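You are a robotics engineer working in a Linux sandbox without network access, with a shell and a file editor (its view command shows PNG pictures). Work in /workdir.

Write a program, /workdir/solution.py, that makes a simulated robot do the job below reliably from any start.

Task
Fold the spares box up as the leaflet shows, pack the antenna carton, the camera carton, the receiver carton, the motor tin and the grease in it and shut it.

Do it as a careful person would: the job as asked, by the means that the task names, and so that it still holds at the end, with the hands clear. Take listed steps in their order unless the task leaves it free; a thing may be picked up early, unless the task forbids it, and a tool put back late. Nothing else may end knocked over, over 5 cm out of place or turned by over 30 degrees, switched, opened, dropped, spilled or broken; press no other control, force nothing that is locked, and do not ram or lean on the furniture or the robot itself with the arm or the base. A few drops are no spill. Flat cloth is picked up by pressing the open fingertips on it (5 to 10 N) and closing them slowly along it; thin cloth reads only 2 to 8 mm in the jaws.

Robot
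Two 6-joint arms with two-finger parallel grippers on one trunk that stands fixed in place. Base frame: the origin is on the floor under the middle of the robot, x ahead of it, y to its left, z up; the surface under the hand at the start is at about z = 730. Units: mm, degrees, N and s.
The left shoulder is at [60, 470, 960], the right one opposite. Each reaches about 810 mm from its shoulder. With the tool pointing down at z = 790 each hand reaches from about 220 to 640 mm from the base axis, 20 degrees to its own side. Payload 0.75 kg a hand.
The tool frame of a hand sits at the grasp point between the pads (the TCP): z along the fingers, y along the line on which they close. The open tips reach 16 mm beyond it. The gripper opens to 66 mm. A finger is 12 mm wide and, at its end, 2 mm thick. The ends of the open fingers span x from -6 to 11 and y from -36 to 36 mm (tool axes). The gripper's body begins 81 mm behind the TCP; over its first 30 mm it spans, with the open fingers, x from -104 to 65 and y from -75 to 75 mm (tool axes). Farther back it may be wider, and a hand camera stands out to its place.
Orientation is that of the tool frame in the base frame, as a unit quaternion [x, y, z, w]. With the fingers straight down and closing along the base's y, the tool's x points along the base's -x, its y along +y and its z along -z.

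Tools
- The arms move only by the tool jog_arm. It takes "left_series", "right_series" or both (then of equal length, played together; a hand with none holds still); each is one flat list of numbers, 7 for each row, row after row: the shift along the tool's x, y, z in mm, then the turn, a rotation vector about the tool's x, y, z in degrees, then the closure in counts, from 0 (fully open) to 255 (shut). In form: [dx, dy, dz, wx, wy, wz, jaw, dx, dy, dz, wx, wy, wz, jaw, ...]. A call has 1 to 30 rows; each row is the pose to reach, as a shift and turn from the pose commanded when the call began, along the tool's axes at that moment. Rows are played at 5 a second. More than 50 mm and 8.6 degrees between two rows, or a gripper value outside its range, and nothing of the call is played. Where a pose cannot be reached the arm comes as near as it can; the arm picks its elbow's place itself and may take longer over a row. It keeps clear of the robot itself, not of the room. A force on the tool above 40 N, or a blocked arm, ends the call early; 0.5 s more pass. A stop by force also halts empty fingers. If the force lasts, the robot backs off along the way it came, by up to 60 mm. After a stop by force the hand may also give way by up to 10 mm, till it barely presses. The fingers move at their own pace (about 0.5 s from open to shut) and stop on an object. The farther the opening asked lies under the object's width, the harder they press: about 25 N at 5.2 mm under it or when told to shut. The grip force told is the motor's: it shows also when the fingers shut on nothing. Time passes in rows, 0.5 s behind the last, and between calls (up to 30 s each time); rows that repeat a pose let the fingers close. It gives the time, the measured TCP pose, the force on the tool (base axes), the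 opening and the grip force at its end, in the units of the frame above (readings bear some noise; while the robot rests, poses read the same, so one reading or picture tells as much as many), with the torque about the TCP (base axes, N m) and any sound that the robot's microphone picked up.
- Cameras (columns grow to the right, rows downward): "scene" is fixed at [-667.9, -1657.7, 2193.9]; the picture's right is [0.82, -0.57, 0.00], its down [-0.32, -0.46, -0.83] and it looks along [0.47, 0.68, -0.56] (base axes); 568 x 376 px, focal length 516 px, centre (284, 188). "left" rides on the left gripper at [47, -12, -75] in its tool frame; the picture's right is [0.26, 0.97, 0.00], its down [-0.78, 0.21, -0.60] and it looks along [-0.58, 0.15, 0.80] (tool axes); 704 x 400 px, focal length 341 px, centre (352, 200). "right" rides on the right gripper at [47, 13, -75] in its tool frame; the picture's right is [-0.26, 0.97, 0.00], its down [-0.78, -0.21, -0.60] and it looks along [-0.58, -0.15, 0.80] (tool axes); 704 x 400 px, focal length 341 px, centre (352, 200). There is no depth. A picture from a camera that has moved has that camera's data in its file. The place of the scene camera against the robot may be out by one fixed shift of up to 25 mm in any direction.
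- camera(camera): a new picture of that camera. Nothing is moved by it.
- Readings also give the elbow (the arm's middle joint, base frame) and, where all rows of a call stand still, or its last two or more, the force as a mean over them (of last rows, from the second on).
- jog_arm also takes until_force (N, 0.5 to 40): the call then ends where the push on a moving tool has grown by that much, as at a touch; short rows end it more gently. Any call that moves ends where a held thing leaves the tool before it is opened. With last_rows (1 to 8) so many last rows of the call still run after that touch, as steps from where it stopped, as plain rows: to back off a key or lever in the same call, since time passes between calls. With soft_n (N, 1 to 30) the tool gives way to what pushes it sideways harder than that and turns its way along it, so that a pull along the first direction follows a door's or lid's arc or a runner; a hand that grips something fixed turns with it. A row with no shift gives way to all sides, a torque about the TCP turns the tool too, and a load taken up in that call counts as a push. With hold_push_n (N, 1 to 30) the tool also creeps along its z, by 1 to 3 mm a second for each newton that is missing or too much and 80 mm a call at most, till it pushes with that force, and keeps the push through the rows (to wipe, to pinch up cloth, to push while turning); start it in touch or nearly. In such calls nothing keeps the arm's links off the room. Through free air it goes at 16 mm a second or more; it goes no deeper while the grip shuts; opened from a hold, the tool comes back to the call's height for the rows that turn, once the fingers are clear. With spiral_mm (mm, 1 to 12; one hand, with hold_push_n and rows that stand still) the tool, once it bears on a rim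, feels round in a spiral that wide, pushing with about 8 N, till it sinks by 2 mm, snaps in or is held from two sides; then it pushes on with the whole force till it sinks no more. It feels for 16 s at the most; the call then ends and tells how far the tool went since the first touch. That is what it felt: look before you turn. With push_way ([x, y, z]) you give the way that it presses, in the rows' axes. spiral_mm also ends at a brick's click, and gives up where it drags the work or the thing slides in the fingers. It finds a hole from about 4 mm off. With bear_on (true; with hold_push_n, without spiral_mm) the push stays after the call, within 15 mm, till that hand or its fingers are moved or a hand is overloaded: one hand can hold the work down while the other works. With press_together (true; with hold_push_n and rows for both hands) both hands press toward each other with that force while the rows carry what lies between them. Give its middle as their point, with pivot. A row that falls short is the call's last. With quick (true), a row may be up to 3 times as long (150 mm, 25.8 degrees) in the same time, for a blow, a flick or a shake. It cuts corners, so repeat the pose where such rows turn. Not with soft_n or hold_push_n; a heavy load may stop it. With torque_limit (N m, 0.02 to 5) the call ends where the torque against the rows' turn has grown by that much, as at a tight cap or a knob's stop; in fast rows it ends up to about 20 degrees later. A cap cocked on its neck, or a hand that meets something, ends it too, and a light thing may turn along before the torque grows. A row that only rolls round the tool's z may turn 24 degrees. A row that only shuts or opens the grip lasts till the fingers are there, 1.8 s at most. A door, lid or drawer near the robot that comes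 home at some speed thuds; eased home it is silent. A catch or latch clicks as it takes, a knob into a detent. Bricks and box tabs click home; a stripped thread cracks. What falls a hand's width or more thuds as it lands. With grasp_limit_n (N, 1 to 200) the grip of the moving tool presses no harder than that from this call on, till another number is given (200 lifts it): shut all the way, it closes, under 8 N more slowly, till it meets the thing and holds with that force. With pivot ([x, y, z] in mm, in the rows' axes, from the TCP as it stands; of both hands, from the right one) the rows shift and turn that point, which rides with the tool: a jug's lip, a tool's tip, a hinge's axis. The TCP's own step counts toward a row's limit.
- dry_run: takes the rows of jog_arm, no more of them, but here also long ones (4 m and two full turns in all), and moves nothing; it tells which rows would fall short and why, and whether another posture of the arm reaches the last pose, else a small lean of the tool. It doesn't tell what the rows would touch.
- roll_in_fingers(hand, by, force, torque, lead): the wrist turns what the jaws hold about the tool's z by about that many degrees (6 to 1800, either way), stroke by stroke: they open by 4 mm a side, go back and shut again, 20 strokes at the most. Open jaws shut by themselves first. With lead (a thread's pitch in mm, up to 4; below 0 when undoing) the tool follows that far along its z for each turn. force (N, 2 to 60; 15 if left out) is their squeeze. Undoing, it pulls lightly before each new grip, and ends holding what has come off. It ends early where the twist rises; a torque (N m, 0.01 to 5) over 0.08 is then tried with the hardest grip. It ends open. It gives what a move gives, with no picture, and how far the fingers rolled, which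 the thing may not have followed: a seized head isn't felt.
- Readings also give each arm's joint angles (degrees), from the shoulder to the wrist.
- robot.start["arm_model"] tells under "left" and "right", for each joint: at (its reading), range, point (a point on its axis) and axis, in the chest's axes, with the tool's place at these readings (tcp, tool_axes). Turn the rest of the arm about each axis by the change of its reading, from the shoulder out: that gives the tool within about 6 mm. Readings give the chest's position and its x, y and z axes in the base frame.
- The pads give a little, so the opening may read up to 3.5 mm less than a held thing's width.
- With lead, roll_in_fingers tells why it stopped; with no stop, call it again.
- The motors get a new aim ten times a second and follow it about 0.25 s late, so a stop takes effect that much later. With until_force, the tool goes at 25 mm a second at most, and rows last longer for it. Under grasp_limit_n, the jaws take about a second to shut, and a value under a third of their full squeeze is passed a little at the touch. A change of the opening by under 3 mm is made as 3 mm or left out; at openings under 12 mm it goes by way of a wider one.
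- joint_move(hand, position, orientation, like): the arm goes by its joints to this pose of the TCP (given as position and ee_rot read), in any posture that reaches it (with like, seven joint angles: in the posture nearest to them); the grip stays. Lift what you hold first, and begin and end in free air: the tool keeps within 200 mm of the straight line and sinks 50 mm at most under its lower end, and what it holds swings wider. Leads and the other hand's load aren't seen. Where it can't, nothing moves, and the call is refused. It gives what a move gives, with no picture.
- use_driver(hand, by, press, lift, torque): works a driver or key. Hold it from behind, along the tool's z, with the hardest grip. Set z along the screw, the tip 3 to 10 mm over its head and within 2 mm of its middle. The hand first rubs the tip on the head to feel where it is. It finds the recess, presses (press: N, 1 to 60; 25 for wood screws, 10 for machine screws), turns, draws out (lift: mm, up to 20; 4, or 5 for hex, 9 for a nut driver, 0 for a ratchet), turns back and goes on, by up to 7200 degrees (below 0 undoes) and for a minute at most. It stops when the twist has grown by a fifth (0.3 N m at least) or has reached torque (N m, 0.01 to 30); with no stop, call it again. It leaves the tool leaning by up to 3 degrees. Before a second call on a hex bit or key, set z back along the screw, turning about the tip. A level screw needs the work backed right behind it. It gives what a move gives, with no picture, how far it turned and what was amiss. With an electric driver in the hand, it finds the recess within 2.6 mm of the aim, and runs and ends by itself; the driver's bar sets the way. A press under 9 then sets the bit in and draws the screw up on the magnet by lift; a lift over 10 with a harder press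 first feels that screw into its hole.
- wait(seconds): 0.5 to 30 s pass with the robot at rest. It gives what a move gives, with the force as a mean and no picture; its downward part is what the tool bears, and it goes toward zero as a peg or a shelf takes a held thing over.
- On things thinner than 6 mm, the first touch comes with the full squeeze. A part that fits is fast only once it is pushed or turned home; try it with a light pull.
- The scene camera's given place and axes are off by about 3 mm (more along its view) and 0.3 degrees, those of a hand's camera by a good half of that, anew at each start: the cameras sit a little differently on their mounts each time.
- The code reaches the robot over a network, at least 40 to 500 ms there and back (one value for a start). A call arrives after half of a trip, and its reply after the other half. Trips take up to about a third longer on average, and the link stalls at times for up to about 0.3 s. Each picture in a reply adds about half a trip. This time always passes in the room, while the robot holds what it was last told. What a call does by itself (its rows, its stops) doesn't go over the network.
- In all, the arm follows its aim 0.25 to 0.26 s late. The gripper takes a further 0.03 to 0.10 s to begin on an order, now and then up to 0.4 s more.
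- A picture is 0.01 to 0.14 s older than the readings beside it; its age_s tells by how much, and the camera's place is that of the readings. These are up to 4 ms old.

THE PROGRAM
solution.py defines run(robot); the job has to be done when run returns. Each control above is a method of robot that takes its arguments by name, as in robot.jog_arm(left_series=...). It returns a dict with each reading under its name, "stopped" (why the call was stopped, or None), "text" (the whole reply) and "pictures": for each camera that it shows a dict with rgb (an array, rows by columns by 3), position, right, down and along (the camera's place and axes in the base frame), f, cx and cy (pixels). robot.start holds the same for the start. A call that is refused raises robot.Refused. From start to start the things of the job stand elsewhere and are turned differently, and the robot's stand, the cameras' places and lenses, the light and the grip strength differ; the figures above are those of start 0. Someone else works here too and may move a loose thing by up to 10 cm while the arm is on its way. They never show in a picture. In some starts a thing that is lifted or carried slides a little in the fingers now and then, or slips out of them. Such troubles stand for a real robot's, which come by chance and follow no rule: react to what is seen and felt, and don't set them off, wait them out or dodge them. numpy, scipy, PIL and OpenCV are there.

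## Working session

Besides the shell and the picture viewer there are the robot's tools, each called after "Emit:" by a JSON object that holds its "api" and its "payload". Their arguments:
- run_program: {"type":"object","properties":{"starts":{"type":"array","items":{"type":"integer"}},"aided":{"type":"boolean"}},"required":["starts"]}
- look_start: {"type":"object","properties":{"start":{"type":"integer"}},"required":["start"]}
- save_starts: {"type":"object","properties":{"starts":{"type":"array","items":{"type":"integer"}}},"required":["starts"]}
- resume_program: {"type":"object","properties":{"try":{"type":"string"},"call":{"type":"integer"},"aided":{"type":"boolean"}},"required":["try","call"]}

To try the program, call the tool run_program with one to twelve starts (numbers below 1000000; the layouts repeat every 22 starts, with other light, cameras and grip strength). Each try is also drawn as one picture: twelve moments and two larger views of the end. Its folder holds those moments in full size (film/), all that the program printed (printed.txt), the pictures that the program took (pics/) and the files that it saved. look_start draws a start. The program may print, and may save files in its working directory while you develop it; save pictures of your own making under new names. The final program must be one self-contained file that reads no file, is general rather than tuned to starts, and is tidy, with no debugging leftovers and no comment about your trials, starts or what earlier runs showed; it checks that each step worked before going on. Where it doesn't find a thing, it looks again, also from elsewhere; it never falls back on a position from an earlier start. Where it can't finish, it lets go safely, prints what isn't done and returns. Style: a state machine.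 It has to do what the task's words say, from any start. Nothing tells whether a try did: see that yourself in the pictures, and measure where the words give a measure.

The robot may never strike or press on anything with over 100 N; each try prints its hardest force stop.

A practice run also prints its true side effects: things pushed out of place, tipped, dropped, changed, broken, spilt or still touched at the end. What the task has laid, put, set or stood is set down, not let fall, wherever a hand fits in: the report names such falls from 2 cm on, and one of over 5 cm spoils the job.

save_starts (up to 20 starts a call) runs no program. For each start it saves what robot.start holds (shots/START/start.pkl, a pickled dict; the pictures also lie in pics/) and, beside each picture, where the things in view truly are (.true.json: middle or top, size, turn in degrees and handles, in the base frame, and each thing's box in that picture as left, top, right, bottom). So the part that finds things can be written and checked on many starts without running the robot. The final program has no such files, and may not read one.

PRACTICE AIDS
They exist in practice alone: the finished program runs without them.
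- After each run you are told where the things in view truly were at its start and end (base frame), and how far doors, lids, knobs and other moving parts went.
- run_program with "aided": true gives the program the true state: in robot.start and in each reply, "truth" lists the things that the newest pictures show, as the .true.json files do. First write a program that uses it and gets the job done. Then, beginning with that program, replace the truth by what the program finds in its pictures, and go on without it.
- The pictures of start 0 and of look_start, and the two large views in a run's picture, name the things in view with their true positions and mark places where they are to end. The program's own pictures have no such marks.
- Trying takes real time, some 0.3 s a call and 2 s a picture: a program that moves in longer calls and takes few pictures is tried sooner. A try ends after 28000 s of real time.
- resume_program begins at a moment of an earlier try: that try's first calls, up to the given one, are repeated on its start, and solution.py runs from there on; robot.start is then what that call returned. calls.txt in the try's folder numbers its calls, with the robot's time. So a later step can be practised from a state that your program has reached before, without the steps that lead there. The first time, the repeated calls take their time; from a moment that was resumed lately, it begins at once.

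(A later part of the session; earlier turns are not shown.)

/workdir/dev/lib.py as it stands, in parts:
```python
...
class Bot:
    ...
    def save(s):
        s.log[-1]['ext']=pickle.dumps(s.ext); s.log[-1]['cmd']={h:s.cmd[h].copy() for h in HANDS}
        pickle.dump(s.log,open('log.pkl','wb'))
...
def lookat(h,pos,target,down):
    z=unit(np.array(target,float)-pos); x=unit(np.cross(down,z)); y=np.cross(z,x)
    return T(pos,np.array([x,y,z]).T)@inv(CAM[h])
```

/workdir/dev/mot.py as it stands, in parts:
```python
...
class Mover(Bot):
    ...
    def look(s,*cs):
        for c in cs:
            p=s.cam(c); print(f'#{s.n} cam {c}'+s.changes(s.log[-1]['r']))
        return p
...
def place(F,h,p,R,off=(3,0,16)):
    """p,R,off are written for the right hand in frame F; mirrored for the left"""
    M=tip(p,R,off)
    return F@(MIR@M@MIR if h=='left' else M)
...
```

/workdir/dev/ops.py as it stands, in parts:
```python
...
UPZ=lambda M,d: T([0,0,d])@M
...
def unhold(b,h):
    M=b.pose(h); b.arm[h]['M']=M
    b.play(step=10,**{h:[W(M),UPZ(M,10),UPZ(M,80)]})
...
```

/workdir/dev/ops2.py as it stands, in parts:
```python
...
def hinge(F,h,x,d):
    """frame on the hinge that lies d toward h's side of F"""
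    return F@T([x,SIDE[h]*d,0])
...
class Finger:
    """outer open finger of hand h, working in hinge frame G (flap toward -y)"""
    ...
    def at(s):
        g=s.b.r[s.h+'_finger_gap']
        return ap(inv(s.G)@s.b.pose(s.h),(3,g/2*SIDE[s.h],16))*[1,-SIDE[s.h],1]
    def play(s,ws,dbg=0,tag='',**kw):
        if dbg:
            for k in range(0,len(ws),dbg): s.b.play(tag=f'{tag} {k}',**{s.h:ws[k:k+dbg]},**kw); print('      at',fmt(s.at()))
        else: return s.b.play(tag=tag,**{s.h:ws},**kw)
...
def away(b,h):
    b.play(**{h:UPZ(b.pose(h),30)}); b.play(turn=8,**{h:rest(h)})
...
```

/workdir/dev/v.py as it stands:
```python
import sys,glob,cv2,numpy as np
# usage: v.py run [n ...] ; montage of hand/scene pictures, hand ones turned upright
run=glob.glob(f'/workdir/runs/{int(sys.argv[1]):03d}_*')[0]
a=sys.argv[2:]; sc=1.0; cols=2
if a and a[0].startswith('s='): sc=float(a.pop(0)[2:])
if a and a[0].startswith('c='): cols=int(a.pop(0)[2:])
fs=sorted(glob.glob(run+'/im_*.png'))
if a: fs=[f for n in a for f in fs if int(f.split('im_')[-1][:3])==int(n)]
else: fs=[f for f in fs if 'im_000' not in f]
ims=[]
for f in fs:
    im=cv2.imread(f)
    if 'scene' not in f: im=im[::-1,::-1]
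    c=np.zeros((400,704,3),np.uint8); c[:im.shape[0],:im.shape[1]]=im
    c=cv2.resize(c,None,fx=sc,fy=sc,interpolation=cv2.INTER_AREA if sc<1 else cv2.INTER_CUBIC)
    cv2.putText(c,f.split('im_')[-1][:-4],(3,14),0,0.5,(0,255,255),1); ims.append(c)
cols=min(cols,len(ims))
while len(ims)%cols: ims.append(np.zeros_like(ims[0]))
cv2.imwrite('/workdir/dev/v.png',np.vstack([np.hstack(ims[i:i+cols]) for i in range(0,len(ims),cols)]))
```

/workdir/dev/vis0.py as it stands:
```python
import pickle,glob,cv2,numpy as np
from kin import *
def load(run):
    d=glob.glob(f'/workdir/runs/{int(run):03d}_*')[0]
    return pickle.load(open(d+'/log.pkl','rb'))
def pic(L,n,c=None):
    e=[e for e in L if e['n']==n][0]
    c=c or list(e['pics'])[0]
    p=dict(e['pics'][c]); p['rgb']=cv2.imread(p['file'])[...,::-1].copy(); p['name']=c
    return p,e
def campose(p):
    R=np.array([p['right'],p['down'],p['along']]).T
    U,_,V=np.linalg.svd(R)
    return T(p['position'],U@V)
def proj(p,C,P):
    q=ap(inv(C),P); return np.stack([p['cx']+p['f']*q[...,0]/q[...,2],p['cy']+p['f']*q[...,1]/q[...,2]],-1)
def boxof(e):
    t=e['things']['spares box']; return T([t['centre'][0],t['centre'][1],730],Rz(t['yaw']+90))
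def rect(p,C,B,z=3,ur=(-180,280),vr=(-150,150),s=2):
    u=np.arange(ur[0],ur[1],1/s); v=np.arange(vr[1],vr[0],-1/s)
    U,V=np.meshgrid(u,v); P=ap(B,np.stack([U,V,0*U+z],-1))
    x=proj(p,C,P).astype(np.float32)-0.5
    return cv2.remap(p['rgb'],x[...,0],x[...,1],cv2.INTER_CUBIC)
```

```bash
cd /workdir; ls -la runs/032_start6/film runs/032_start6; python3 -c "
import cv2
im=cv2.imread('runs/032_start6/film.png'); print(im.shape); cv2.imwrite('dev/v.png',im[600:])"
```

```text
runs/032_start6:
total 2520
drwxr-xr-x  3 agent agent    4096 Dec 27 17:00 .
drwxr-xr-x 33 agent agent    4096 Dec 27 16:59 ..
-rw-r--r--  1 agent agent    4755 Jan  1  1970 calls.txt
drwxr-xr-x  2 agent agent    4096 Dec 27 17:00 film
-rw-r--r--  1 agent agent  861164 Jan  1  1970 film.png
-rw-r--r--  1 agent agent 1684220 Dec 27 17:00 log.pkl
-rw-r--r--  1 agent agent     582 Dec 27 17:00 printed.txt
-rw-r--r--  1 agent agent     948 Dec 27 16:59 solution.py

runs/032_start6/film:
total 3032
drwxr-xr-x 2 agent agent   4096 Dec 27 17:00 .
drwxr-xr-x 3 agent agent   4096 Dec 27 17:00 ..
-rw-r--r-- 1 agent agent 256675 Jan  1  1970 00_466s.png
-rw-r--r-- 1 agent agent 256675 Jan  1  1970 01_466s.png
-rw-r--r-- 1 agent agent 256675 Jan  1  1970 02_466s.png
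-rw-r--r-- 1 agent agent 256675 Jan  1  1970 03_466s.png
-rw-r--r-- 1 agent agent 256675 Jan  1  1970 04_466s.png
-rw-r--r-- 1 agent agent 256675 Jan  1  1970 05_466s.png
-rw-r--r-- 1 agent agent 256769 Jan  1  1970 06_484s.png
-rw-r--r-- 1 agent agent 256769 Jan  1  1970 07_484s.png
-rw-r--r-- 1 agent agent 256769 Jan  1  1970 08_484s.png
-rw-r--r-- 1 agent agent 256769 Jan  1  1970 09_484s.png
-rw-r--r-- 1 agent agent 256769 Jan  1  1970 10_484s.png
-rw-r--r-- 1 agent agent 256769 Jan  1  1970 11_484s.png
(1000, 1280, 3)
```

View /workdir/dev/v.png

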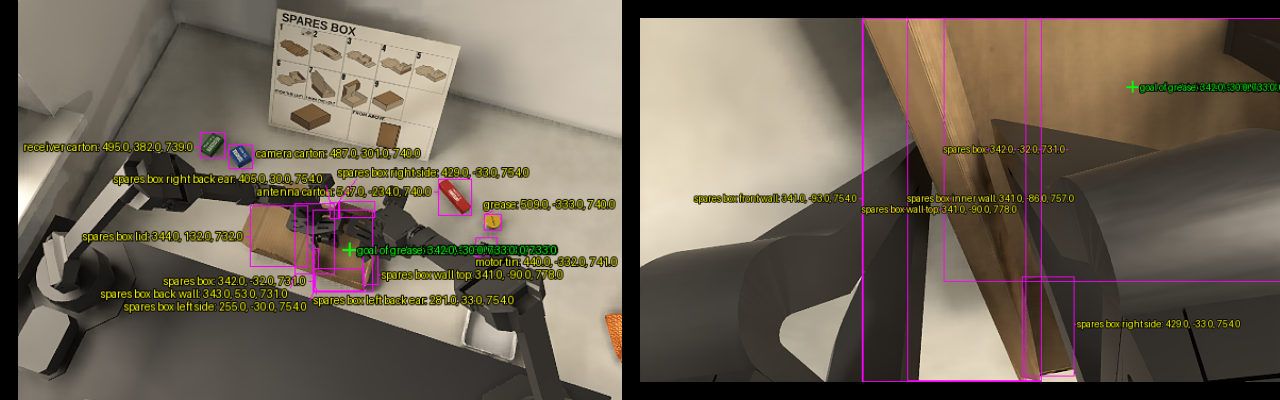

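```bash
cd /workdir; cat > solution.py <<'E'
import sys; sys.path.insert(0,'/workdir/dev')
from ops2 import *
def run(robot):
    b=Mover(robot,('032_start6',246))
    try:
        h='right'; G=hinge(b.box()@T(R=Rz(-90)),h,0,61.5); f=Finger(b,h,G)
        def B(y,z,lean,gap,fy=0,fz=0,x=0):
            return W(place(G,h,[x,y,z],Rx(lean)@DOWN,(3,gap/2+1,16)),gap,vec(G,h,[0,fy,fz]))
        def go(tag,*ws,**kw):
            r=f.play(list(ws),0,tag,step=5,**kw); print('     ',fmt(f.at()),r['right_grasp_force'],[b.things['spares box '+n]['now'] for n in ('front wall','wall top','inner wall')], r['text'][-100:] if 'click' in r['text'] else '')
        go('down',B(16,6,1,24),B(16,6,1,24))
        go('squeeze',*[B(5,6,1,0)]*4)
        go('pull',*[B(5,6,1,0,-5,0)]*2)
        go('open',B(16,8,2,24),B(16,8,2,24),B(16,60,2,24))
        go('over',B(5,60,0,0),B(5,60,0,0),B(5,52,0,0))
        go('press',B(5,49,0,0,0,-6),B(5,49,0,0,0,-6))
        go('press',B(5,49,0,0,0,-12),B(5,49,0,0,0,-12))
        go('press',B(5,49,0,0,0,-18),B(5,49,0,0,0,-18))
        go('off',B(5,49,0,0),B(5,90,0,0))
    finally: b.save()
E
```

```text
(no output)
```

Emit:
{"api": "resume_program", "payload": {"try": "032_start6", "call": 246, "aided": true}}

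```text
start 6: the program ran to its end; ended at 499 s after 9 calls; force stops 0; side effects: spares box is still touched; picture: runs/033_start6/film.png
truly, at the start (base frame, mm): spares box middle [322.0, 60.0, 731.0], turned -90.0 degrees; antenna carton middle [547.0, -234.0, 740.0], turned 53.0 degrees; spares box inside top [324.0, 60.0, 733.0], turned -90.0 degrees; camera carton middle [442.0, 286.0, 740.0], turned 54.0 degrees; receiver carton middle [334.0, 242.0, 739.0], turned 167.0 degrees; motor tin middle [316.0, -153.0, 741.0], turned -92.0 degrees; grease middle [427.0, -118.0, 740.0], turned 28.0 degrees; spares box right side middle [321.0, -49.0, 731.0], turned to 0.0 degrees (shut 90.0, open 0.0); spares box right back ear middle [405.0, -50.0, 731.0], turned to 0.0 degrees (shut 90.0, open 0.0); spares box right front ear middle [235.0, -49.0, 731.0], turned to -0.0 degrees (shut 90.0, open 0.0); spares box left side middle [323.0, 169.0, 731.0], turned to 0.0 degrees (shut 90.0, open 0.0); spares box left back ear middle [406.0, 168.0, 731.0], turned to 0.0 degrees (shut 90.0, open 0.0); spares box right lid wing middle [487.0, -40.0, 731.0], turned to 0.0 degrees (shut 90.0, open 0.0); spares box left front ear middle [236.0, 169.0, 731.0], turned to -0.0 degrees (shut 90.0, open 0.0); spares box back wall middle [406.0, 59.0, 731.0], turned to -0.0 degrees (shut 90.0, open 0.0); spares box left lid wing middle [489.0, 157.0, 731.0], turned to 0.0 degrees (shut 90.0, open 0.0)
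truly, at the end (base frame, mm): spares box middle [342.0, -32.0, 731.0], turned -1.0 degrees; antenna carton middle [547.0, -234.0, 740.0], turned 53.0 degrees; spares box inside top [342.0, -30.0, 733.0], turned -1.0 degrees; camera carton middle [487.0, 301.0, 740.0], turned 53.0 degrees; receiver carton middle [495.0, 382.0, 739.0], turned 166.0 degrees; motor tin middle [440.0, -332.0, 741.0], turned -92.0 degrees; grease middle [509.0, -333.0, 740.0], turned 27.0 degrees; spares box back wall middle [343.0, 52.0, 731.0], turned to 0.2 degrees (shut 90.0, open 0.0); spares box wall top middle [341.0, -90.0, 778.0], turned to 69.8 degrees (shut 90.0, open 0.0); spares box right back ear middle [404.0, 30.0, 754.0], turned to 80.4 degrees (shut 90.0, open 0.0); spares box left back ear middle [281.0, 33.0, 754.0], turned to 77.3 degrees (shut 90.0, open 0.0); spares box inner wall middle [341.0, -86.0, 757.0], turned to 108.1 degrees (shut 90.0, open 0.0); spares box front wall middle [341.0, -94.0, 754.0], turned to 89.7 degrees (shut 90.0, open 0.0); spares box left side middle [255.0, -30.0, 754.0], turned to 89.2 degrees (shut 90.0, open 0.0); spares box right side middle [429.0, -33.0, 754.0], turned to 89.7 degrees (shut 90.0, open 0.0); spares box lid middle [345.0, 131.0, 732.0], turned to -0.2 degrees (shut 90.0, open 0.0)
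truly, parts that move: spares box right side turns from 90 (shut) to 0 (open) degrees: 0 at the start, 0 to 89.8 on the way, 89.7 at the end; spares box right back ear turns from 90 (shut) to 0 (open) degrees: 0 at the start, 0 to 80.4 on the way, 80.4 at the end; spares box right front ear turns from 90 (shut) to 0 (open) degrees: -0 at the start, -0 to -0 on the way, -0 at the end; spares box left side turns from 90 (shut) to 0 (open) degrees: 0 at the start, 0 to 89.5 on the way, 89.2 at the end; spares box left back ear turns from 90 (shut) to 0 (open) degrees: 0 at the start, 0 to 77.3 on the way, 77.3 at the end; spares box right lid wing turns from 90 (shut) to 0 (open) degrees: 0 at the start, 0 to 0 on the way, 0 at the end; spares box left front ear turns from 90 (shut) to 0 (open) degrees: -0 at the start, -0 to -0 on the way, -0 at the end; spares box back wall turns from 90 (shut) to 0 (open) degrees: -0 at the start, -0 to 0.2 on the way, 0.2 at the end
#247 down |R e=[0.1 0.8 -1.2] F=[-5 -7 2] g=25
      [0.1 -8.7 4.4] 0.0 [89.7, 69.7, 108.4] 
#248 squeeze |R e=[0.0 0.1 -1.3] F=[-5 -8 4] g=8 IW=110
      [0.1 -0.2 4.6] 30.0 [90.0, 70.4, 109.8] 
#249 pull |R e=[0.0 0.0 -1.3] F=[-3 -1 2] g=8
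      [0.0 -0.3 4.6] 30.0 [90.0, 70.5, 109.6] 
#250 open |R e=[0.9 -0.4 -1.9] F=[0 2 -5] g=24 IW=108
      [0.9 -9.6 57.2] 0.1 [89.7, 69.7, 108.4] 
#251 over |R e=[-0.3 -0.1 -1.1] F=[1 1 2] g=0
      [-0.3 4.0 50.9] 21.8 [89.7, 69.7, 108.4] 
#252 press |R e=[-0.7 -0.1 -0.1] F=[-0 -1 15] g=0
      [-0.7 4.0 48.9] 21.4 [89.7, 69.8, 108.2] 
#253 press |R e=[-0.7 -0.1 -0.2] F=[0 -2 23] g=0
      [-0.7 4.0 48.8] 21.5 [89.7, 69.9, 108.2] 
#254 press |R e=[-0.6 -0.2 -0.3] F=[-2 -3 30] g=0
      [-0.6 3.9 48.7] 22.0 [89.7, 70.0, 108.1] 
#255 off |R e=[-0.3 0.4 -3.4] F=[1 0 -4] g=0
      [-0.4 4.4 86.6] 21.1 [89.7, 69.8, 108.1]
```

```bash
cd /workdir; python3 dev/v.py 4 s=0.6 c=3
```

```text
(no output)
```

View /workdir/dev/v.png

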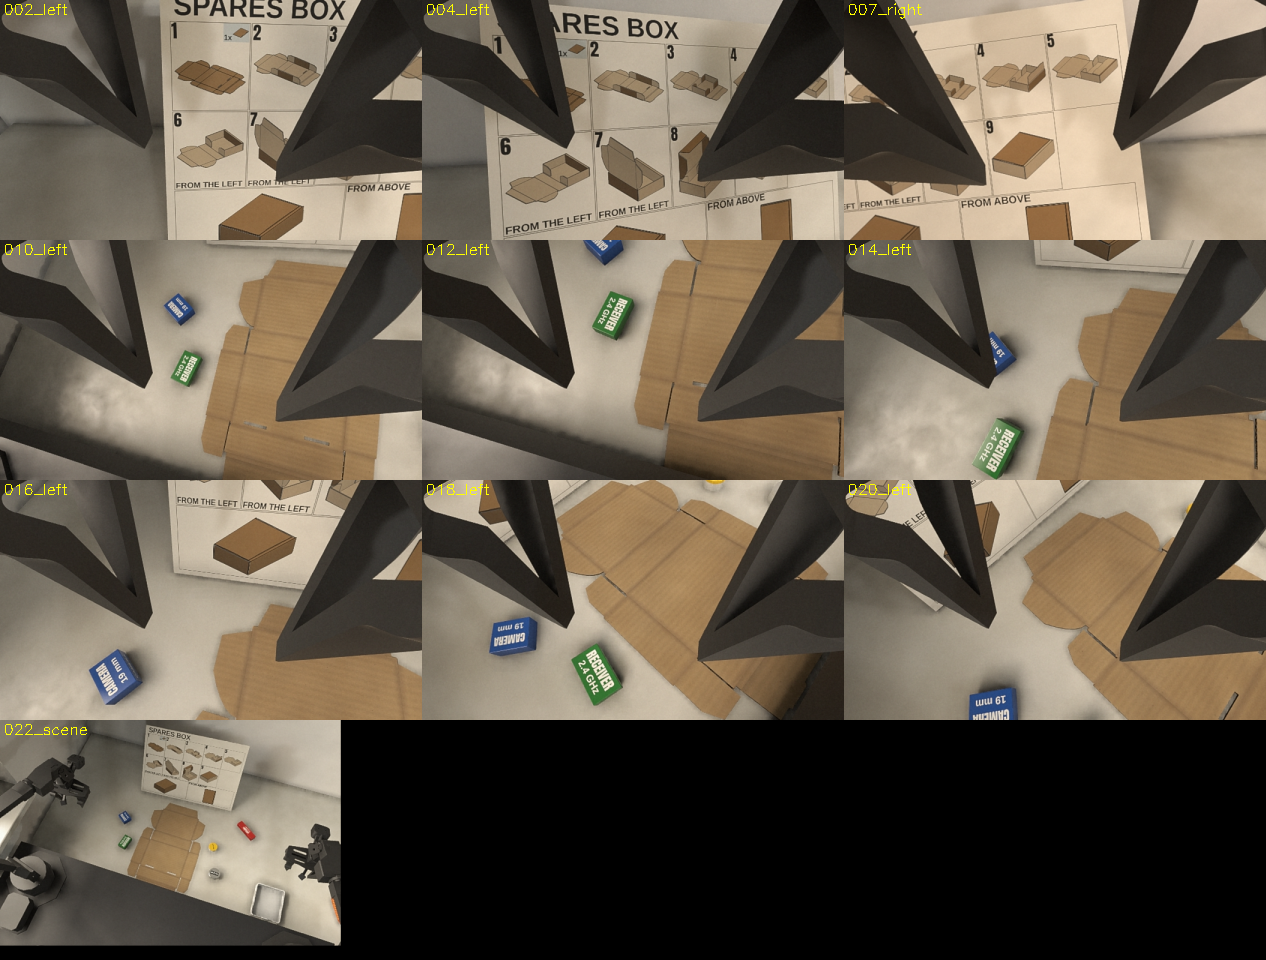

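```bash
cd /workdir; cat > solution.py <<'E'
import sys; sys.path.insert(0,'/workdir/dev')
from ops2 import *
def run(robot):
    b=Mover(robot,('033_start6',255))
    try:
        B=b.box()
        away(b,'right'); unhold(b,'left')
        for tgt,pos in (([-54,46,3],[40,30,95]),([-54,-46,3],[30,-30,110])):
            M=lookat('left',ap(B,pos),ap(B,tgt),np.array([0,0,1.]))
            print(fmt(M[:3,3]),fmt(M[:3,2],2),ik('left',M))
            M=lookat('left',ap(B,pos),ap(B,tgt),np.array([-1,0,0.]))
            print(fmt(M[:3,3]),fmt(M[:3,2],2),ik('left',M))
        for v,yaw,z in ((46,-60,60),(-20,-75,60)):
            M=tip(ap(B,[0,v,z]),Rz(yaw)@Ry(-35)@DOWN)
            b.play(left=W(M,66),turn=8); b.look('left')
    finally: b.save()
E
```

```text
(no output)
```

Emit:
{"api": "resume_program", "payload": {"try": "033_start6", "call": 255, "aided": true}}

```text
start 6: the program ran to its end; ended at 510 s after 7 calls; force stops 0; side effects: none; picture: runs/034_start6/film.png
truly, at the start (base frame, mm): spares box middle [322.0, 60.0, 731.0], turned -90.0 degrees; antenna carton middle [547.0, -234.0, 740.0], turned 53.0 degrees; spares box inside top [324.0, 60.0, 733.0], turned -90.0 degrees; camera carton middle [442.0, 286.0, 740.0], turned 54.0 degrees; receiver carton middle [334.0, 242.0, 739.0], turned 167.0 degrees; motor tin middle [316.0, -153.0, 741.0], turned -92.0 degrees; grease middle [427.0, -118.0, 740.0], turned 28.0 degrees; spares box right side middle [321.0, -49.0, 731.0], turned to 0.0 degrees (shut 90.0, open 0.0); spares box right back ear middle [405.0, -50.0, 731.0], turned to 0.0 degrees (shut 90.0, open 0.0); spares box right front ear middle [235.0, -49.0, 731.0], turned to -0.0 degrees (shut 90.0, open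 0.0); spares box left side middle [323.0, 169.0, 731.0], turned to 0.0 degrees (shut 90.0, open 0.0); spares box left back ear middle [406.0, 168.0, 731.0], turned to 0.0 degrees (shut 90.0, open 0.0); spares box right lid wing middle [487.0, -40.0, 731.0], turned to 0.0 degrees (shut 90.0, open 0.0); spares box left front ear middle [236.0, 169.0, 731.0], turned to -0.0 degrees (shut 90.0, open 0.0); spares box back wall middle [406.0, 59.0, 731.0], turned to -0.0 degrees (shut 90.0, open 0.0); spares box left lid wing middle [489.0, 157.0, 731.0], turned to 0.0 degrees (shut 90.0, open 0.0)
truly, at the end (base frame, mm): spares box middle [342.0, -33.0, 732.0], turned -1.0 degrees; antenna carton middle [547.0, -234.0, 740.0], turned 53.0 degrees; spares box inside top [342.0, -31.0, 733.0], turned -1.0 degrees; camera carton middle [487.0, 301.0, 740.0], turned 53.0 degrees; receiver carton middle [495.0, 382.0, 739.0], turned 166.0 degrees; motor tin middle [440.0, -332.0, 741.0], turned -92.0 degrees; grease middle [509.0, -333.0, 740.0], turned 27.0 degrees; spares box inner wall middle [341.0, -99.0, 778.0], turned to 63.8 degrees (shut 90.0, open 0.0); spares box right side middle [430.0, -34.0, 754.0], turned to 87.5 degrees (shut 90.0, open 0.0); spares box right back ear middle [406.0, 29.0, 755.0], turned to 80.4 degrees (shut 90.0, open 0.0); spares box right front ear middle [401.0, -94.0, 755.0], turned to 85.3 degrees (shut 90.0, open 0.0); spares box front wall middle [341.0, -108.0, 749.0], turned to 51.9 degrees (shut 90.0, open 0.0); spares box wall top middle [341.0, -121.0, 770.0], turned to 52.3 degrees (shut 90.0, open 0.0); spares box back wall middle [344.0, 52.0, 732.0], turned to 0.1 degrees (shut 90.0, open 0.0); spares box left back ear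 middle [280.0, 32.0, 756.0], turned to 77.3 degrees (shut 90.0, open 0.0); spares box left front ear middle [282.0, -93.0, 756.0], turned to 84.2 degrees (shut 90.0, open 0.0)
truly, parts that move: spares box right side turns from 90 (shut) to 0 (open) degrees: 0 at the start, 0 to 89.8 on the way, 87.5 at the end; spares box right back ear turns from 90 (shut) to 0 (open) degrees: 0 at the start, 0 to 80.4 on the way, 80.4 at the end; spares box right front ear turns from 90 (shut) to 0 (open) degrees: -0 at the start, -0 to 85.3 on the way, 85.3 at the end; spares box left side turns from 90 (shut) to 0 (open) degrees: 0 at the start, 0 to 89.4 on the way, 86 at the end; spares box left back ear turns from 90 (shut) to 0 (open) degrees: 0 at the start, 0 to 77.3 on the way, 77.3 at the end; spares box right lid wing turns from 90 (shut) to 0 (open) degrees: 0 at the start, 0 to 0 on the way, 0 at the end; spares box left front ear turns from 90 (shut) to 0 (open) degrees: -0 at the start, -0 to 84.2 on the way, 84.2 at the end; spares box back wall turns from 90 (shut) to 0 (open) degrees: -0 at the start, -0 to 0.2 on the way, 0.1 at the end
[302.3 -50.7 758.6] [-0.03 -0.16 -0.99] [ 62.97960719  54.33163914  61.55408357   7.10688987  56.89481779
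 -56.05192182]
[306.8 -55.8 762.9] [0.48 -0.62 -0.62] [  69.47612829   45.0085073    99.43134489 -137.30850463   20.19249394
   19.68434354]
[382.0 -52.8 766.4] [0.00 -0.04 -1.00] None
[388.0 -57.7 771.2] [0.68 -0.45 -0.58] [  66.21553109   50.81081511   85.34648058 -102.09697864   26.54994221
  -21.89419118]
#260 cam left box=[342 -33 732]@89 LS=86 LFE=84 IW=64 FW=52 WT=52 RFE=85
#262 cam left RS=88
```

```bash
cd /workdir; cat > /tmp/a.py <<'E'
import sys; sys.path.insert(0,'dev')
from vis0 import *
L=load(34)
for e in L:
    if e['n']>=255:
        r=e['r']; print(e['n'],e['kind'],r.get('left_position'),r.get('right_position'),[(t['name'][11:],t.get('now'),t['centre'][2],t.get('tilt')) for t in r.get('truth',[]) if 'wall' in t['name'] or t['name']=='spares box'], 'sound' in r['text'] or 'click' in r['text'])
E
python3 /tmp/a.py; python3 dev/v.py 34 s=1 c=2
```

```text
255 jog [346.4, 7.5, 746.2] [343.7, -89.1, 832.6] [('', None, 731.0, 0), ('back wall', 0.2, 731.0, None), ('wall top', 69.8, 778.0, None), ('inner wall', 108.1, 757.0, None), ('front wall', 89.7, 754.0, None)] False
256 jog [346.4, 7.5, 746.2] [343.0, -88.3, 859.5] [('', None, 731.0, 0), ('back wall', 0.2, 731.0, None), ('wall top', 69.8, 778.0, None), ('inner wall', 108.0, 757.0, None), ('front wall', 89.7, 754.0, None)] False
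257 jog [346.4, 7.5, 746.2] [331.3, -258.5, 901.9] [('', None, 731.0, 0), ('back wall', 0.2, 731.0, None), ('inner wall', 107.9, 757.0, None), ('front wall', 89.7, 754.0, None), ('wall top', 69.8, 778.0, None)] False
258 jog [344.6, 7.2, 826.3] [330.8, -258.8, 902.1] [('', None, 732.0, 0), ('back wall', 0.1, 732.0, None), ('inner wall', 63.8, 778.0, None), ('front wall', 51.9, 749.0, None), ('wall top', 52.3, 770.0, None)] False
259 jog [292.0, -24.6, 807.4] [330.6, -259.0, 902.1] [('', None, 732.0, 0), ('inner wall', 63.8, 778.0, None), ('front wall', 51.9, 749.0, None), ('wall top', 52.3, 770.0, None), ('back wall', 0.1, 732.0, None)] False
260 cam None None [('', None, 732.0, 0), ('inner wall', 63.8, 778.0, None), ('front wall', 51.9, 749.0, None), ('wall top', 52.3, 770.0, None), ('back wall', 0.1, 732.0, None)] False
261 jog [361.6, -23.9, 806.9] [330.5, -259.1, 902.1] [('', None, 732.0, 0), ('inner wall', 63.8, 778.0, None), ('front wall', 51.9, 749.0, None), ('wall top', 52.3, 770.0, None), ('back wall', 0.1, 732.0, None)] False
262 cam None None [('', None, 732.0, 0), ('inner wall', 63.8, 778.0, None), ('front wall', 51.9, 749.0, None), ('wall top', 52.3, 770.0, None), ('back wall', 0.1, 732.0, None)] False
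```

View /workdir/dev/v.png

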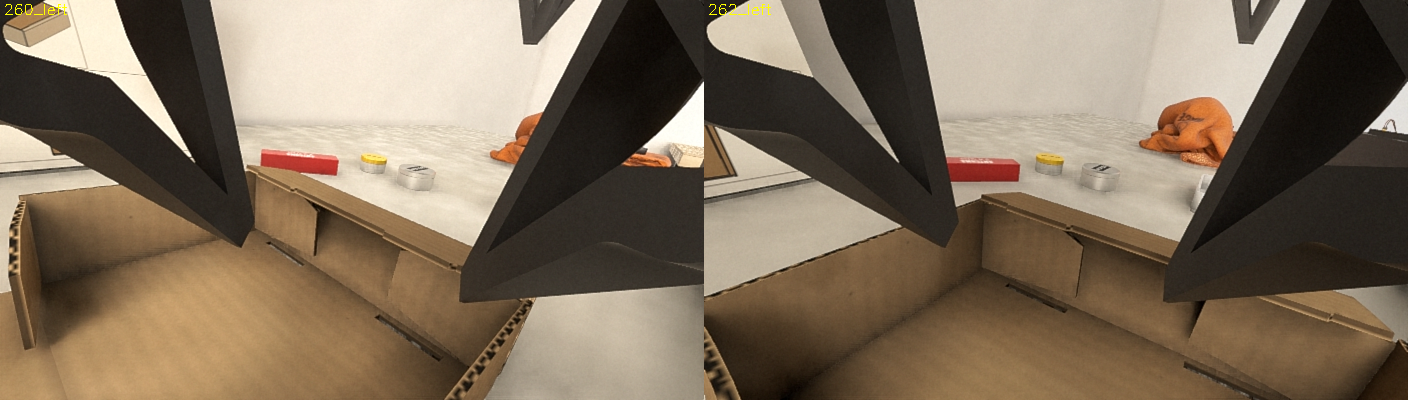

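```bash
cd /workdir
cat > solution.py <<'E'
import sys; sys.path.insert(0,'/workdir/dev')
from ops2 import *
def run(robot):
    b=Mover(robot,('033_start6',250))
    try:
        h='right'; G=hinge(b.box()@T(R=Rz(-90)),h,0,61.5); f=Finger(b,h,G)
        def B(y,z,lean,gap,fy=0,fz=0,x=0):
            return W(place(G,h,[x,y,z],Rx(lean)@DOWN,(3,gap/2+1,16)),gap,vec(G,h,[0,fy,fz]))
        def go(tag,*ws,**kw):
            r=f.play(list(ws),0,tag,step=5,**kw); print('     ',fmt(f.at()),r['right_grasp_force'],[b.things['spares box '+n]['now'] for n in ('front wall','wall top','inner wall')], r['text'][-100:] if 'click' in r['text'] else '')
        for y in (7,9.5,12):
            go('over',B(y,60,0,0),B(y,60,0,0),B(y,53,0,0))
            go('press',B(y,50,0,0,0,-8),B(y,50,0,0,0,-8))
            go('press',B(y,50,0,0,0,-20),B(y,50,0,0,0,-20))
            go('off',B(y,50,0,0),B(y,60,0,0))
    finally: b.save()
E
```

```text
(no output)
```

Emit:
{"api": "resume_program", "payload": {"try": "033_start6", "call": 250, "aided": true}}

```text
start 6: the program ran to its end; ended at 509 s after 12 calls; force stops 0; side effects: spares box is still touched; picture: runs/035_start6/film.png
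truly, at the start (base frame, mm): spares box middle [322.0, 60.0, 731.0], turned -90.0 degrees; antenna carton middle [547.0, -234.0, 740.0], turned 53.0 degrees; spares box inside top [324.0, 60.0, 733.0], turned -90.0 degrees; camera carton middle [442.0, 286.0, 740.0], turned 54.0 degrees; receiver carton middle [334.0, 242.0, 739.0], turned 167.0 degrees; motor tin middle [316.0, -153.0, 741.0], turned -92.0 degrees; grease middle [427.0, -118.0, 740.0], turned 28.0 degrees; spares box right side middle [321.0, -49.0, 731.0], turned to 0.0 degrees (shut 90.0, open 0.0); spares box right back ear middle [405.0, -50.0, 731.0], turned to 0.0 degrees (shut 90.0, open 0.0); spares box right front ear middle [235.0, -49.0, 731.0], turned to -0.0 degrees (shut 90.0, open 0.0); spares box left side middle [323.0, 169.0, 731.0], turned to 0.0 degrees (shut 90.0, open 0.0); spares box left back ear middle [406.0, 168.0, 731.0], turned to 0.0 degrees (shut 90.0, open 0.0); spares box right lid wing middle [487.0, -40.0, 731.0], turned to 0.0 degrees (shut 90.0, open 0.0); spares box left front ear middle [236.0, 169.0, 731.0], turned to -0.0 degrees (shut 90.0, open 0.0); spares box back wall middle [406.0, 59.0, 731.0], turned to -0.0 degrees (shut 90.0, open 0.0); spares box left lid wing middle [489.0, 157.0, 731.0], turned to 0.0 degrees (shut 90.0, open 0.0)
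truly, at the end (base frame, mm): spares box middle [342.0, -32.0, 731.0], turned -1.0 degrees; antenna carton middle [547.0, -234.0, 740.0], turned 53.0 degrees; spares box inside top [342.0, -30.0, 733.0], turned -1.0 degrees; camera carton middle [487.0, 301.0, 740.0], turned 53.0 degrees; receiver carton middle [495.0, 382.0, 739.0], turned 166.0 degrees; motor tin middle [440.0, -332.0, 741.0], turned -92.0 degrees; grease middle [509.0, -333.0, 740.0], turned 27.0 degrees; spares box wall top middle [341.0, -90.0, 778.0], turned to 69.9 degrees (shut 90.0, open 0.0); spares box inner wall middle [341.0, -86.0, 757.0], turned to 107.7 degrees (shut 90.0, open 0.0); spares box front wall middle [341.0, -94.0, 754.0], turned to 89.7 degrees (shut 90.0, open 0.0); spares box back wall middle [343.0, 52.0, 731.0], turned to 0.2 degrees (shut 90.0, open 0.0); spares box right back ear middle [404.0, 29.0, 754.0], turned to 80.4 degrees (shut 90.0, open 0.0); spares box left back ear middle [281.0, 33.0, 754.0], turned to 77.3 degrees (shut 90.0, open 0.0); spares box left side middle [255.0, -31.0, 754.0], turned to 89.0 degrees (shut 90.0, open 0.0); spares box right side middle [429.0, -33.0, 754.0], turned to 89.6 degrees (shut 90.0, open 0.0); spares box lid middle [345.0, 131.0, 732.0], turned to -0.2 degrees (shut 90.0, open 0.0)
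truly, parts that move: spares box right side turns from 90 (shut) to 0 (open) degrees: 0 at the start, 0 to 89.8 on the way, 89.6 at the end; spares box right back ear turns from 90 (shut) to 0 (open) degrees: 0 at the start, 0 to 80.4 on the way, 80.4 at the end; spares box right front ear turns from 90 (shut) to 0 (open) degrees: -0 at the start, -0 to -0 on the way, -0 at the end; spares box left side turns from 90 (shut) to 0 (open) degrees: 0 at the start, 0 to 89.4 on the way, 89 at the end; spares box left back ear turns from 90 (shut) to 0 (open) degrees: 0 at the start, 0 to 77.3 on the way, 77.3 at the end; spares box right lid wing turns from 90 (shut) to 0 (open) degrees: 0 at the start, 0 to 0 on the way, 0 at the end; spares box left front ear turns from 90 (shut) to 0 (open) degrees: -0 at the start, -0 to -0 on the way, -0 at the end; spares box back wall turns from 90 (shut) to 0 (open) degrees: -0 at the start, -0 to 0.2 on the way, 0.2 at the end
#251 over |R e=[-0.7 0.2 -1.5] F=[0 -0 2] g=0
      [-0.7 6.3 51.5] 21.4 [89.7, 69.7, 108.4] 
#252 press |R e=[-1.0 -0.4 -0.6] F=[-2 -2 19] g=0
      [-1.1 5.7 49.4] 21.9 [89.7, 69.9, 108.2] 
#253 press |R e=[-0.9 -0.3 -0.8] F=[1 -0 36] g=0
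      [-1.0 5.8 49.2] 21.8 [89.7, 70.0, 108.1] 
#254 off |R e=[-0.0 1.1 -2.3] F=[2 3 -4] g=0
      [-0.1 7.2 57.7] 21.3 [89.7, 69.8, 108.1] 
#255 over |R e=[-0.8 0.1 -1.6] F=[0 1 2] g=0
      [-0.8 8.6 51.4] 20.9 [89.7, 69.8, 108.1] 
#256 press |R e=[-1.4 0.1 -2.3] F=[-0 -1 16] g=0
      [-1.4 8.6 47.7] 21.4 [89.8, 69.9, 108.0] 
#257 press |R e=[-1.4 0.1 -2.5] F=[-1 0 30] g=0
      [-1.4 8.6 47.5] 21.5 [89.7, 70.0, 107.8] 
#258 off |R e=[-1.7 0.8 -3.6] F=[0 0 -5] g=0
      [-1.8 9.3 56.4] 21.5 [89.7, 69.8, 107.9] 
#259 over |R e=[-0.6 -0.1 -2.1] F=[1 1 3] g=0
      [-0.6 11.0 50.9] 21.4 [89.7, 69.8, 107.9] 
#260 press |R e=[-3.7 -0.1 -7.3] F=[1 2 8] g=0
      [-3.8 10.8 42.7] 21.1 [89.7, 69.8, 107.8] 
#261 press |R e=[-3.7 0.2 -8.2] F=[1 1 22] g=0
      [-3.8 11.1 41.8] 21.4 [89.7, 70.0, 107.6] 
#262 off |R e=[-3.0 0.9 -3.7] F=[-0 1 -5] g=0
      [-3.1 11.8 56.3] 21.5 [89.7, 69.9, 107.7]
```

```bash
cd /workdir; python3 -c "
import cv2,numpy as np
a=cv2.imread('runs/034_start6/im_262_left.png')[::-1,::-1]; b=cv2.imread('runs/034_start6/im_260_left.png')[::-1,::-1]
A=cv2.resize(a[180:400,260:704],None,fx=3,fy=3,interpolation=cv2.INTER_CUBIC); B=cv2.resize(b[150:370,200:644],None,fx=3,fy=3,interpolation=cv2.INTER_CUBIC)
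cv2.imwrite('dev/v.png',np.vstack([A,B]))"
```

```text
(no output)
```

View /workdir/dev/v.png

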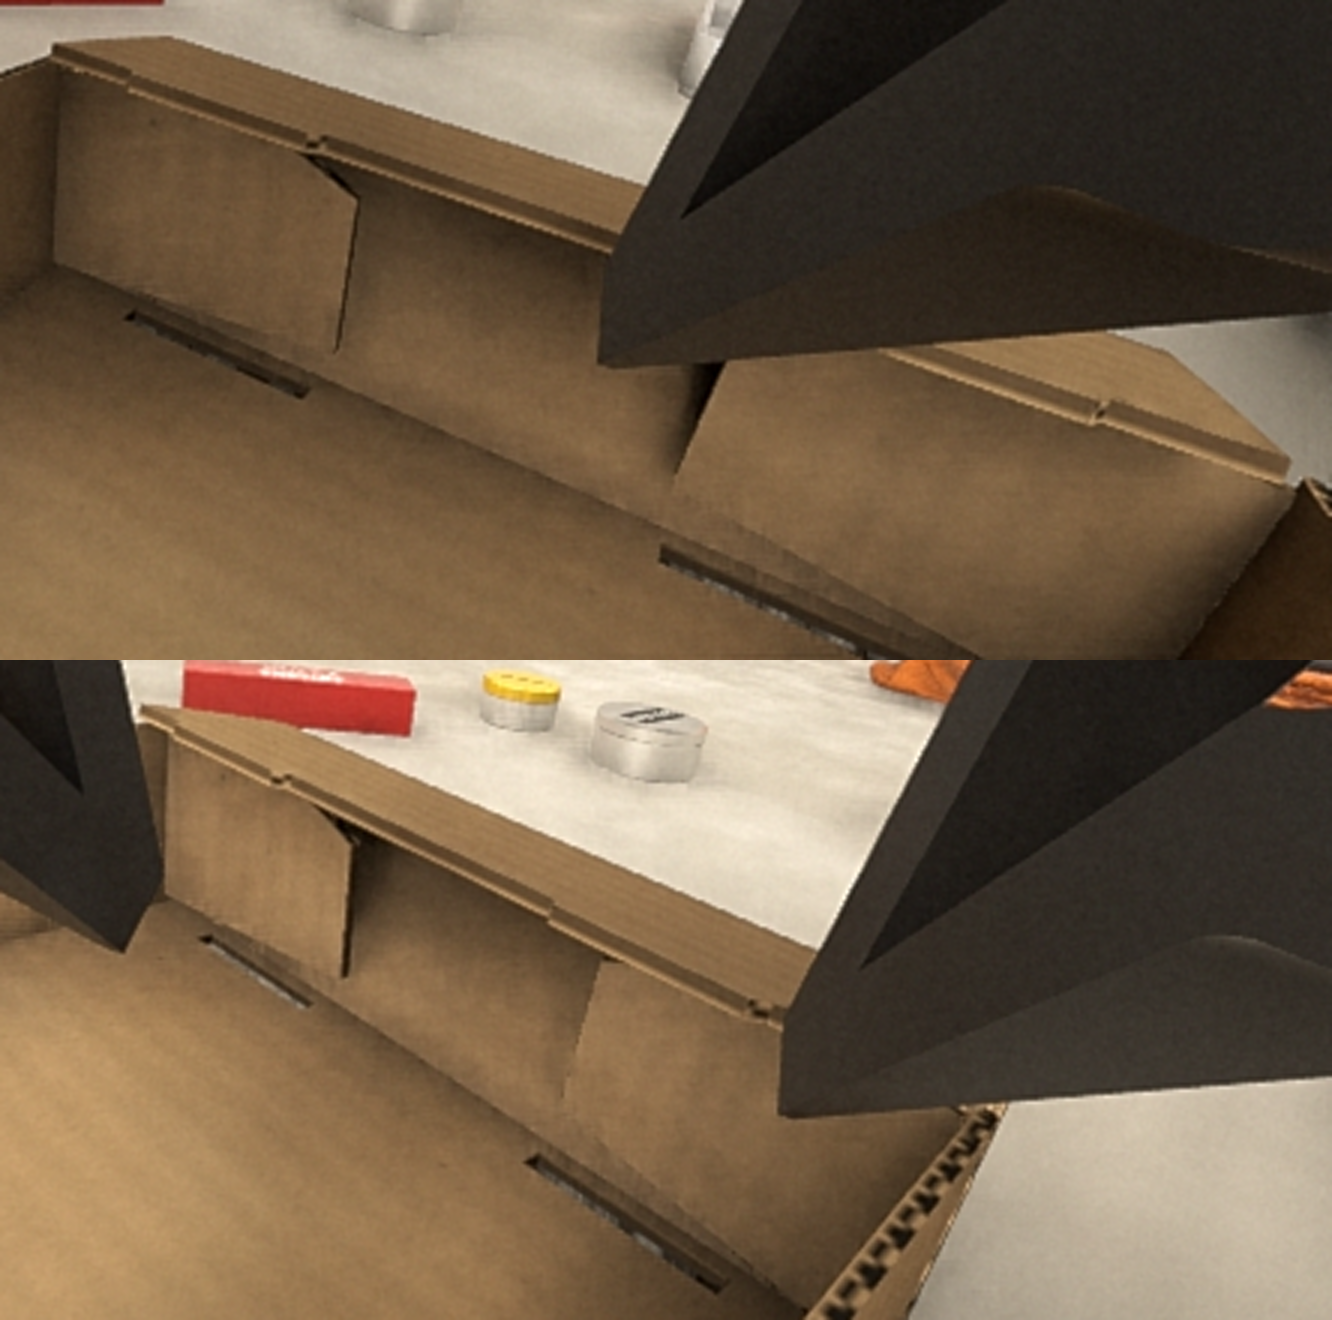

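```bash
cd /workdir; cat > solution.py <<'E'
import sys; sys.path.insert(0,'/workdir/dev')
from ops2 import *
def run(robot):
    b=Mover(robot,('033_start6',250))
    try:
        B=b.box()
        def st(): print('   ',[b.things['spares box '+n]['now'] for n in ('front wall','wall top','inner wall')],b.things['spares box']['centre'],b.things['spares box']['tilt'])
        b.play(right=W(tip(ap(B,[-75,-46,75]),DOWN),66))
        b.play(right=tip(ap(B,[-62,-46,55]),Rz(-90)@Ry(-12)@DOWN),turn=8); b.look('right'); st()
        for N in (12,8,4,0):
            b.play(left=[W(None,None,[0,0,-N])]*2,tag=f'N{N}'); st()
        M=b.arm['left']['M']
        for z in (2,4,8):
            b.play(left=[W(UPZ(M,z))]*2,tag=f'z{z}'); st()
    finally: b.save()
E
```

```text
(no output)
```

Emit:
{"api": "resume_program", "payload": {"try": "033_start6", "call": 250, "aided": true}}

```text
start 6: the program ran to its end; ended at 504 s after 10 calls; force stops 0; side effects: spares box inner is still touched; picture: runs/036_start6/film.png
truly, at the start (base frame, mm): spares box middle [322.0, 60.0, 731.0], turned -90.0 degrees; antenna carton middle [547.0, -234.0, 740.0], turned 53.0 degrees; spares box inside top [324.0, 60.0, 733.0], turned -90.0 degrees; camera carton middle [442.0, 286.0, 740.0], turned 54.0 degrees; receiver carton middle [334.0, 242.0, 739.0], turned 167.0 degrees; motor tin middle [316.0, -153.0, 741.0], turned -92.0 degrees; grease middle [427.0, -118.0, 740.0], turned 28.0 degrees; spares box right side middle [321.0, -49.0, 731.0], turned to 0.0 degrees (shut 90.0, open 0.0); spares box right back ear middle [405.0, -50.0, 731.0], turned to 0.0 degrees (shut 90.0, open 0.0); spares box right front ear middle [235.0, -49.0, 731.0],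 turned to -0.0 degrees (shut 90.0, open 0.0); spares box left side middle [323.0, 169.0, 731.0], turned to 0.0 degrees (shut 90.0, open 0.0); spares box left back ear middle [406.0, 168.0, 731.0], turned to 0.0 degrees (shut 90.0, open 0.0); spares box right lid wing middle [487.0, -40.0, 731.0], turned to 0.0 degrees (shut 90.0, open 0.0); spares box left front ear middle [236.0, 169.0, 731.0], turned to -0.0 degrees (shut 90.0, open 0.0); spares box back wall middle [406.0, 59.0, 731.0], turned to -0.0 degrees (shut 90.0, open 0.0); spares box left lid wing middle [489.0, 157.0, 731.0], turned to 0.0 degrees (shut 90.0, open 0.0)
truly, at the end (base frame, mm): spares box middle [342.0, -32.0, 732.0], turned -1.0 degrees; antenna carton middle [547.0, -234.0, 740.0], turned 53.0 degrees; spares box inside top [342.0, -30.0, 733.0], turned -1.0 degrees; camera carton middle [487.0, 301.0, 740.0], turned 53.0 degrees; receiver carton middle [495.0, 382.0, 739.0], turned 166.0 degrees; motor tin middle [440.0, -332.0, 741.0], turned -92.0 degrees; grease middle [509.0, -333.0, 740.0], turned 27.0 degrees; spares box right front ear middle [400.0, -93.0, 755.0], turned to 85.3 degrees (shut 90.0, open 0.0); spares box inner wall middle [341.0, -98.0, 778.0], turned to 63.8 degrees (shut 90.0, open 0.0); spares box back wall middle [343.0, 52.0, 732.0], turned to 0.1 degrees (shut 90.0, open 0.0); spares box wall top middle [340.0, -120.0, 770.0], turned to 52.3 degrees (shut 90.0, open 0.0); spares box left back ear middle [280.0, 33.0, 756.0], turned to 77.3 degrees (shut 90.0, open 0.0); spares box front wall middle [341.0, -108.0, 749.0], turned to 51.9 degrees (shut 90.0, open 0.0); spares box right back ear middle [405.0, 29.0, 755.0], turned to 80.4 degrees (shut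 90.0, open 0.0); spares box right side middle [429.0, -33.0, 754.0], turned to 87.5 degrees (shut 90.0, open 0.0); spares box left side middle [254.0, -31.0, 754.0], turned to 85.9 degrees (shut 90.0, open 0.0)
truly, parts that move: spares box right side turns from 90 (shut) to 0 (open) degrees: 0 at the start, 0 to 89.8 on the way, 87.5 at the end; spares box right back ear turns from 90 (shut) to 0 (open) degrees: 0 at the start, 0 to 80.4 on the way, 80.4 at the end; spares box right front ear turns from 90 (shut) to 0 (open) degrees: -0 at the start, -0 to 89.6 on the way, 85.3 at the end; spares box left side turns from 90 (shut) to 0 (open) degrees: 0 at the start, 0 to 89.4 on the way, 85.9 at the end; spares box left back ear turns from 90 (shut) to 0 (open) degrees: 0 at the start, 0 to 77.3 on the way, 77.3 at the end; spares box right lid wing turns from 90 (shut) to 0 (open) degrees: 0 at the start, 0 to 0 on the way, 0 at the end; spares box left front ear turns from 90 (shut) to 0 (open) degrees: -0 at the start, -0 to -0 on the way, -0 at the end; spares box back wall turns from 90 (shut) to 0 (open) degrees: -0 at the start, -0 to 0.2 on the way, 0.1 at the end
#253 cam right
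    [89.7, 69.7, 108.3] [342.0, -32.0, 731.0] 0
#254 N12 |L e=[4.3 -0.4 0.0] F=[-1 2 16] g=0 RFE=85 IW=64 WT=52 FW=52 RS=88 LS=86
    [51.9, 52.3, 63.8] [342.0, -32.0, 731.0] 0
#255 N8 |L e=[4.2 -0.5 0.2] F=[0 2 12] g=0
    [51.9, 52.3, 63.8] [342.0, -32.0, 731.0] 0
#256 N4 |L e=[4.2 -0.7 0.4] F=[-1 3 7] g=0
    [51.9, 52.3, 63.8] [342.0, -32.0, 731.0] 0
#257 N0 |L e=[3.8 -1.7 0.8] F=[2 -3 -0] g=0
    [51.9, 52.3, 63.8] [342.0, -32.0, 731.0] 0
#258 z2 |L e=[0.8 -0.6 1.4] F=[5 -6 -6] g=0 box=[342 -32 732]@89
    [51.9, 52.3, 63.8] [342.0, -32.0, 732.0] 0
#259 z4 |L e=[-1.2 1.9 -0.9] F=[5 -6 -6] g=0
    [51.9, 52.3, 63.8] [342.0, -32.0, 732.0] 0
#260 z8 |L e=[-1.1 1.7 -0.6] F=[5 -5 -6] g=0
    [51.9, 52.3, 63.8] [342.0, -32.0, 732.0] 0
```

```bash
cd /workdir; python3 dev/v.py 36 s=2
```

```text
(no output)
```

View /workdir/dev/v.png

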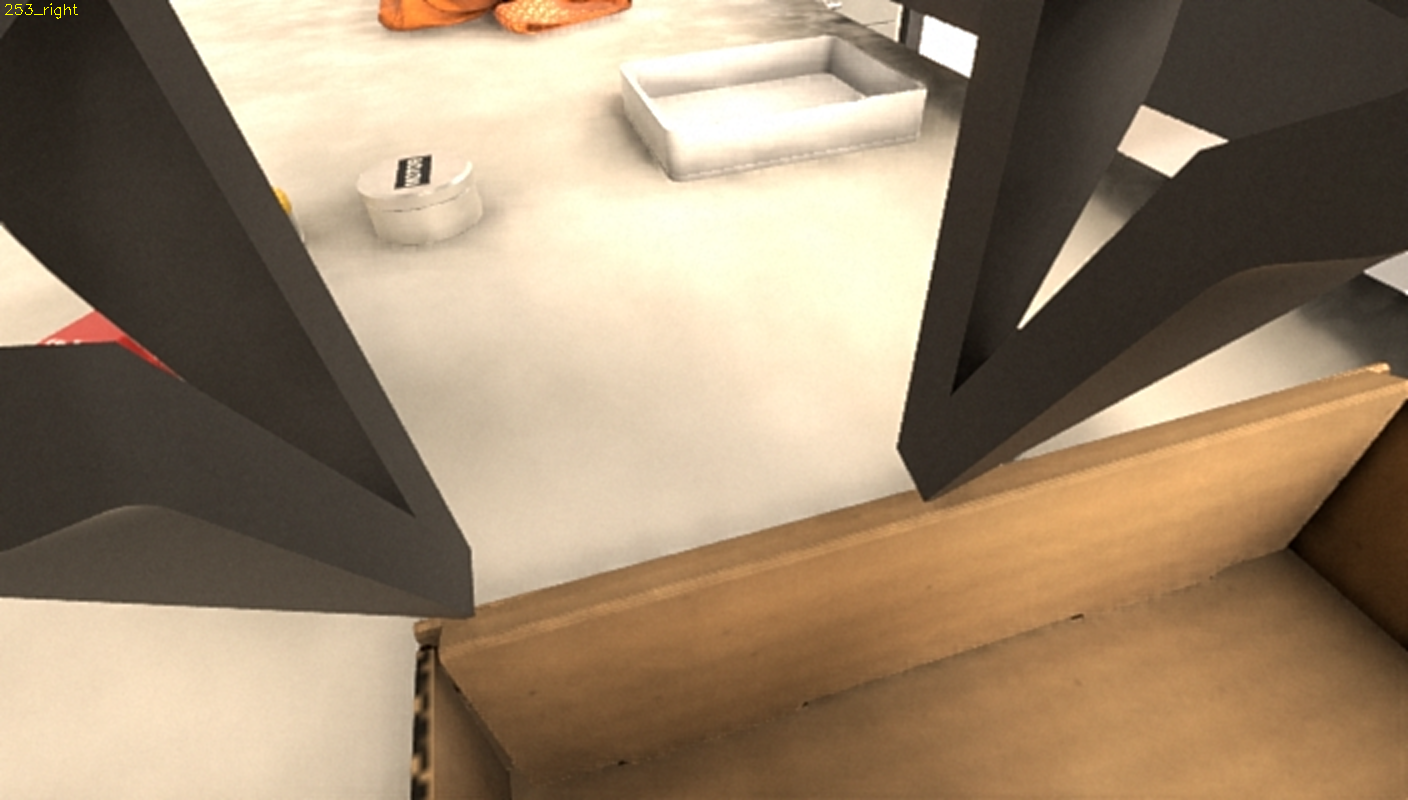

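```bash
cd /workdir; python3 -c "
import cv2,numpy as np
a=cv2.imread('runs/036_start6/im_253_right.png')[::-1,::-1]
A=cv2.resize(a[330:400,240:460],None,fx=6,fy=6,interpolation=cv2.INTER_CUBIC); B=cv2.resize(a[255:345,460:680],None,fx=6,fy=6,interpolation=cv2.INTER_CUBIC)
im=np.vstack([A,B]).astype(float); im=np.clip((im-20)*1.8,0,255)
cv2.imwrite('dev/v.png',im)"
```

```text
[ WARN:0@0.087] global loadsave.cpp:1063 imwrite_ Unsupported depth image for selected encoder is fallbacked to CV_8U.
```

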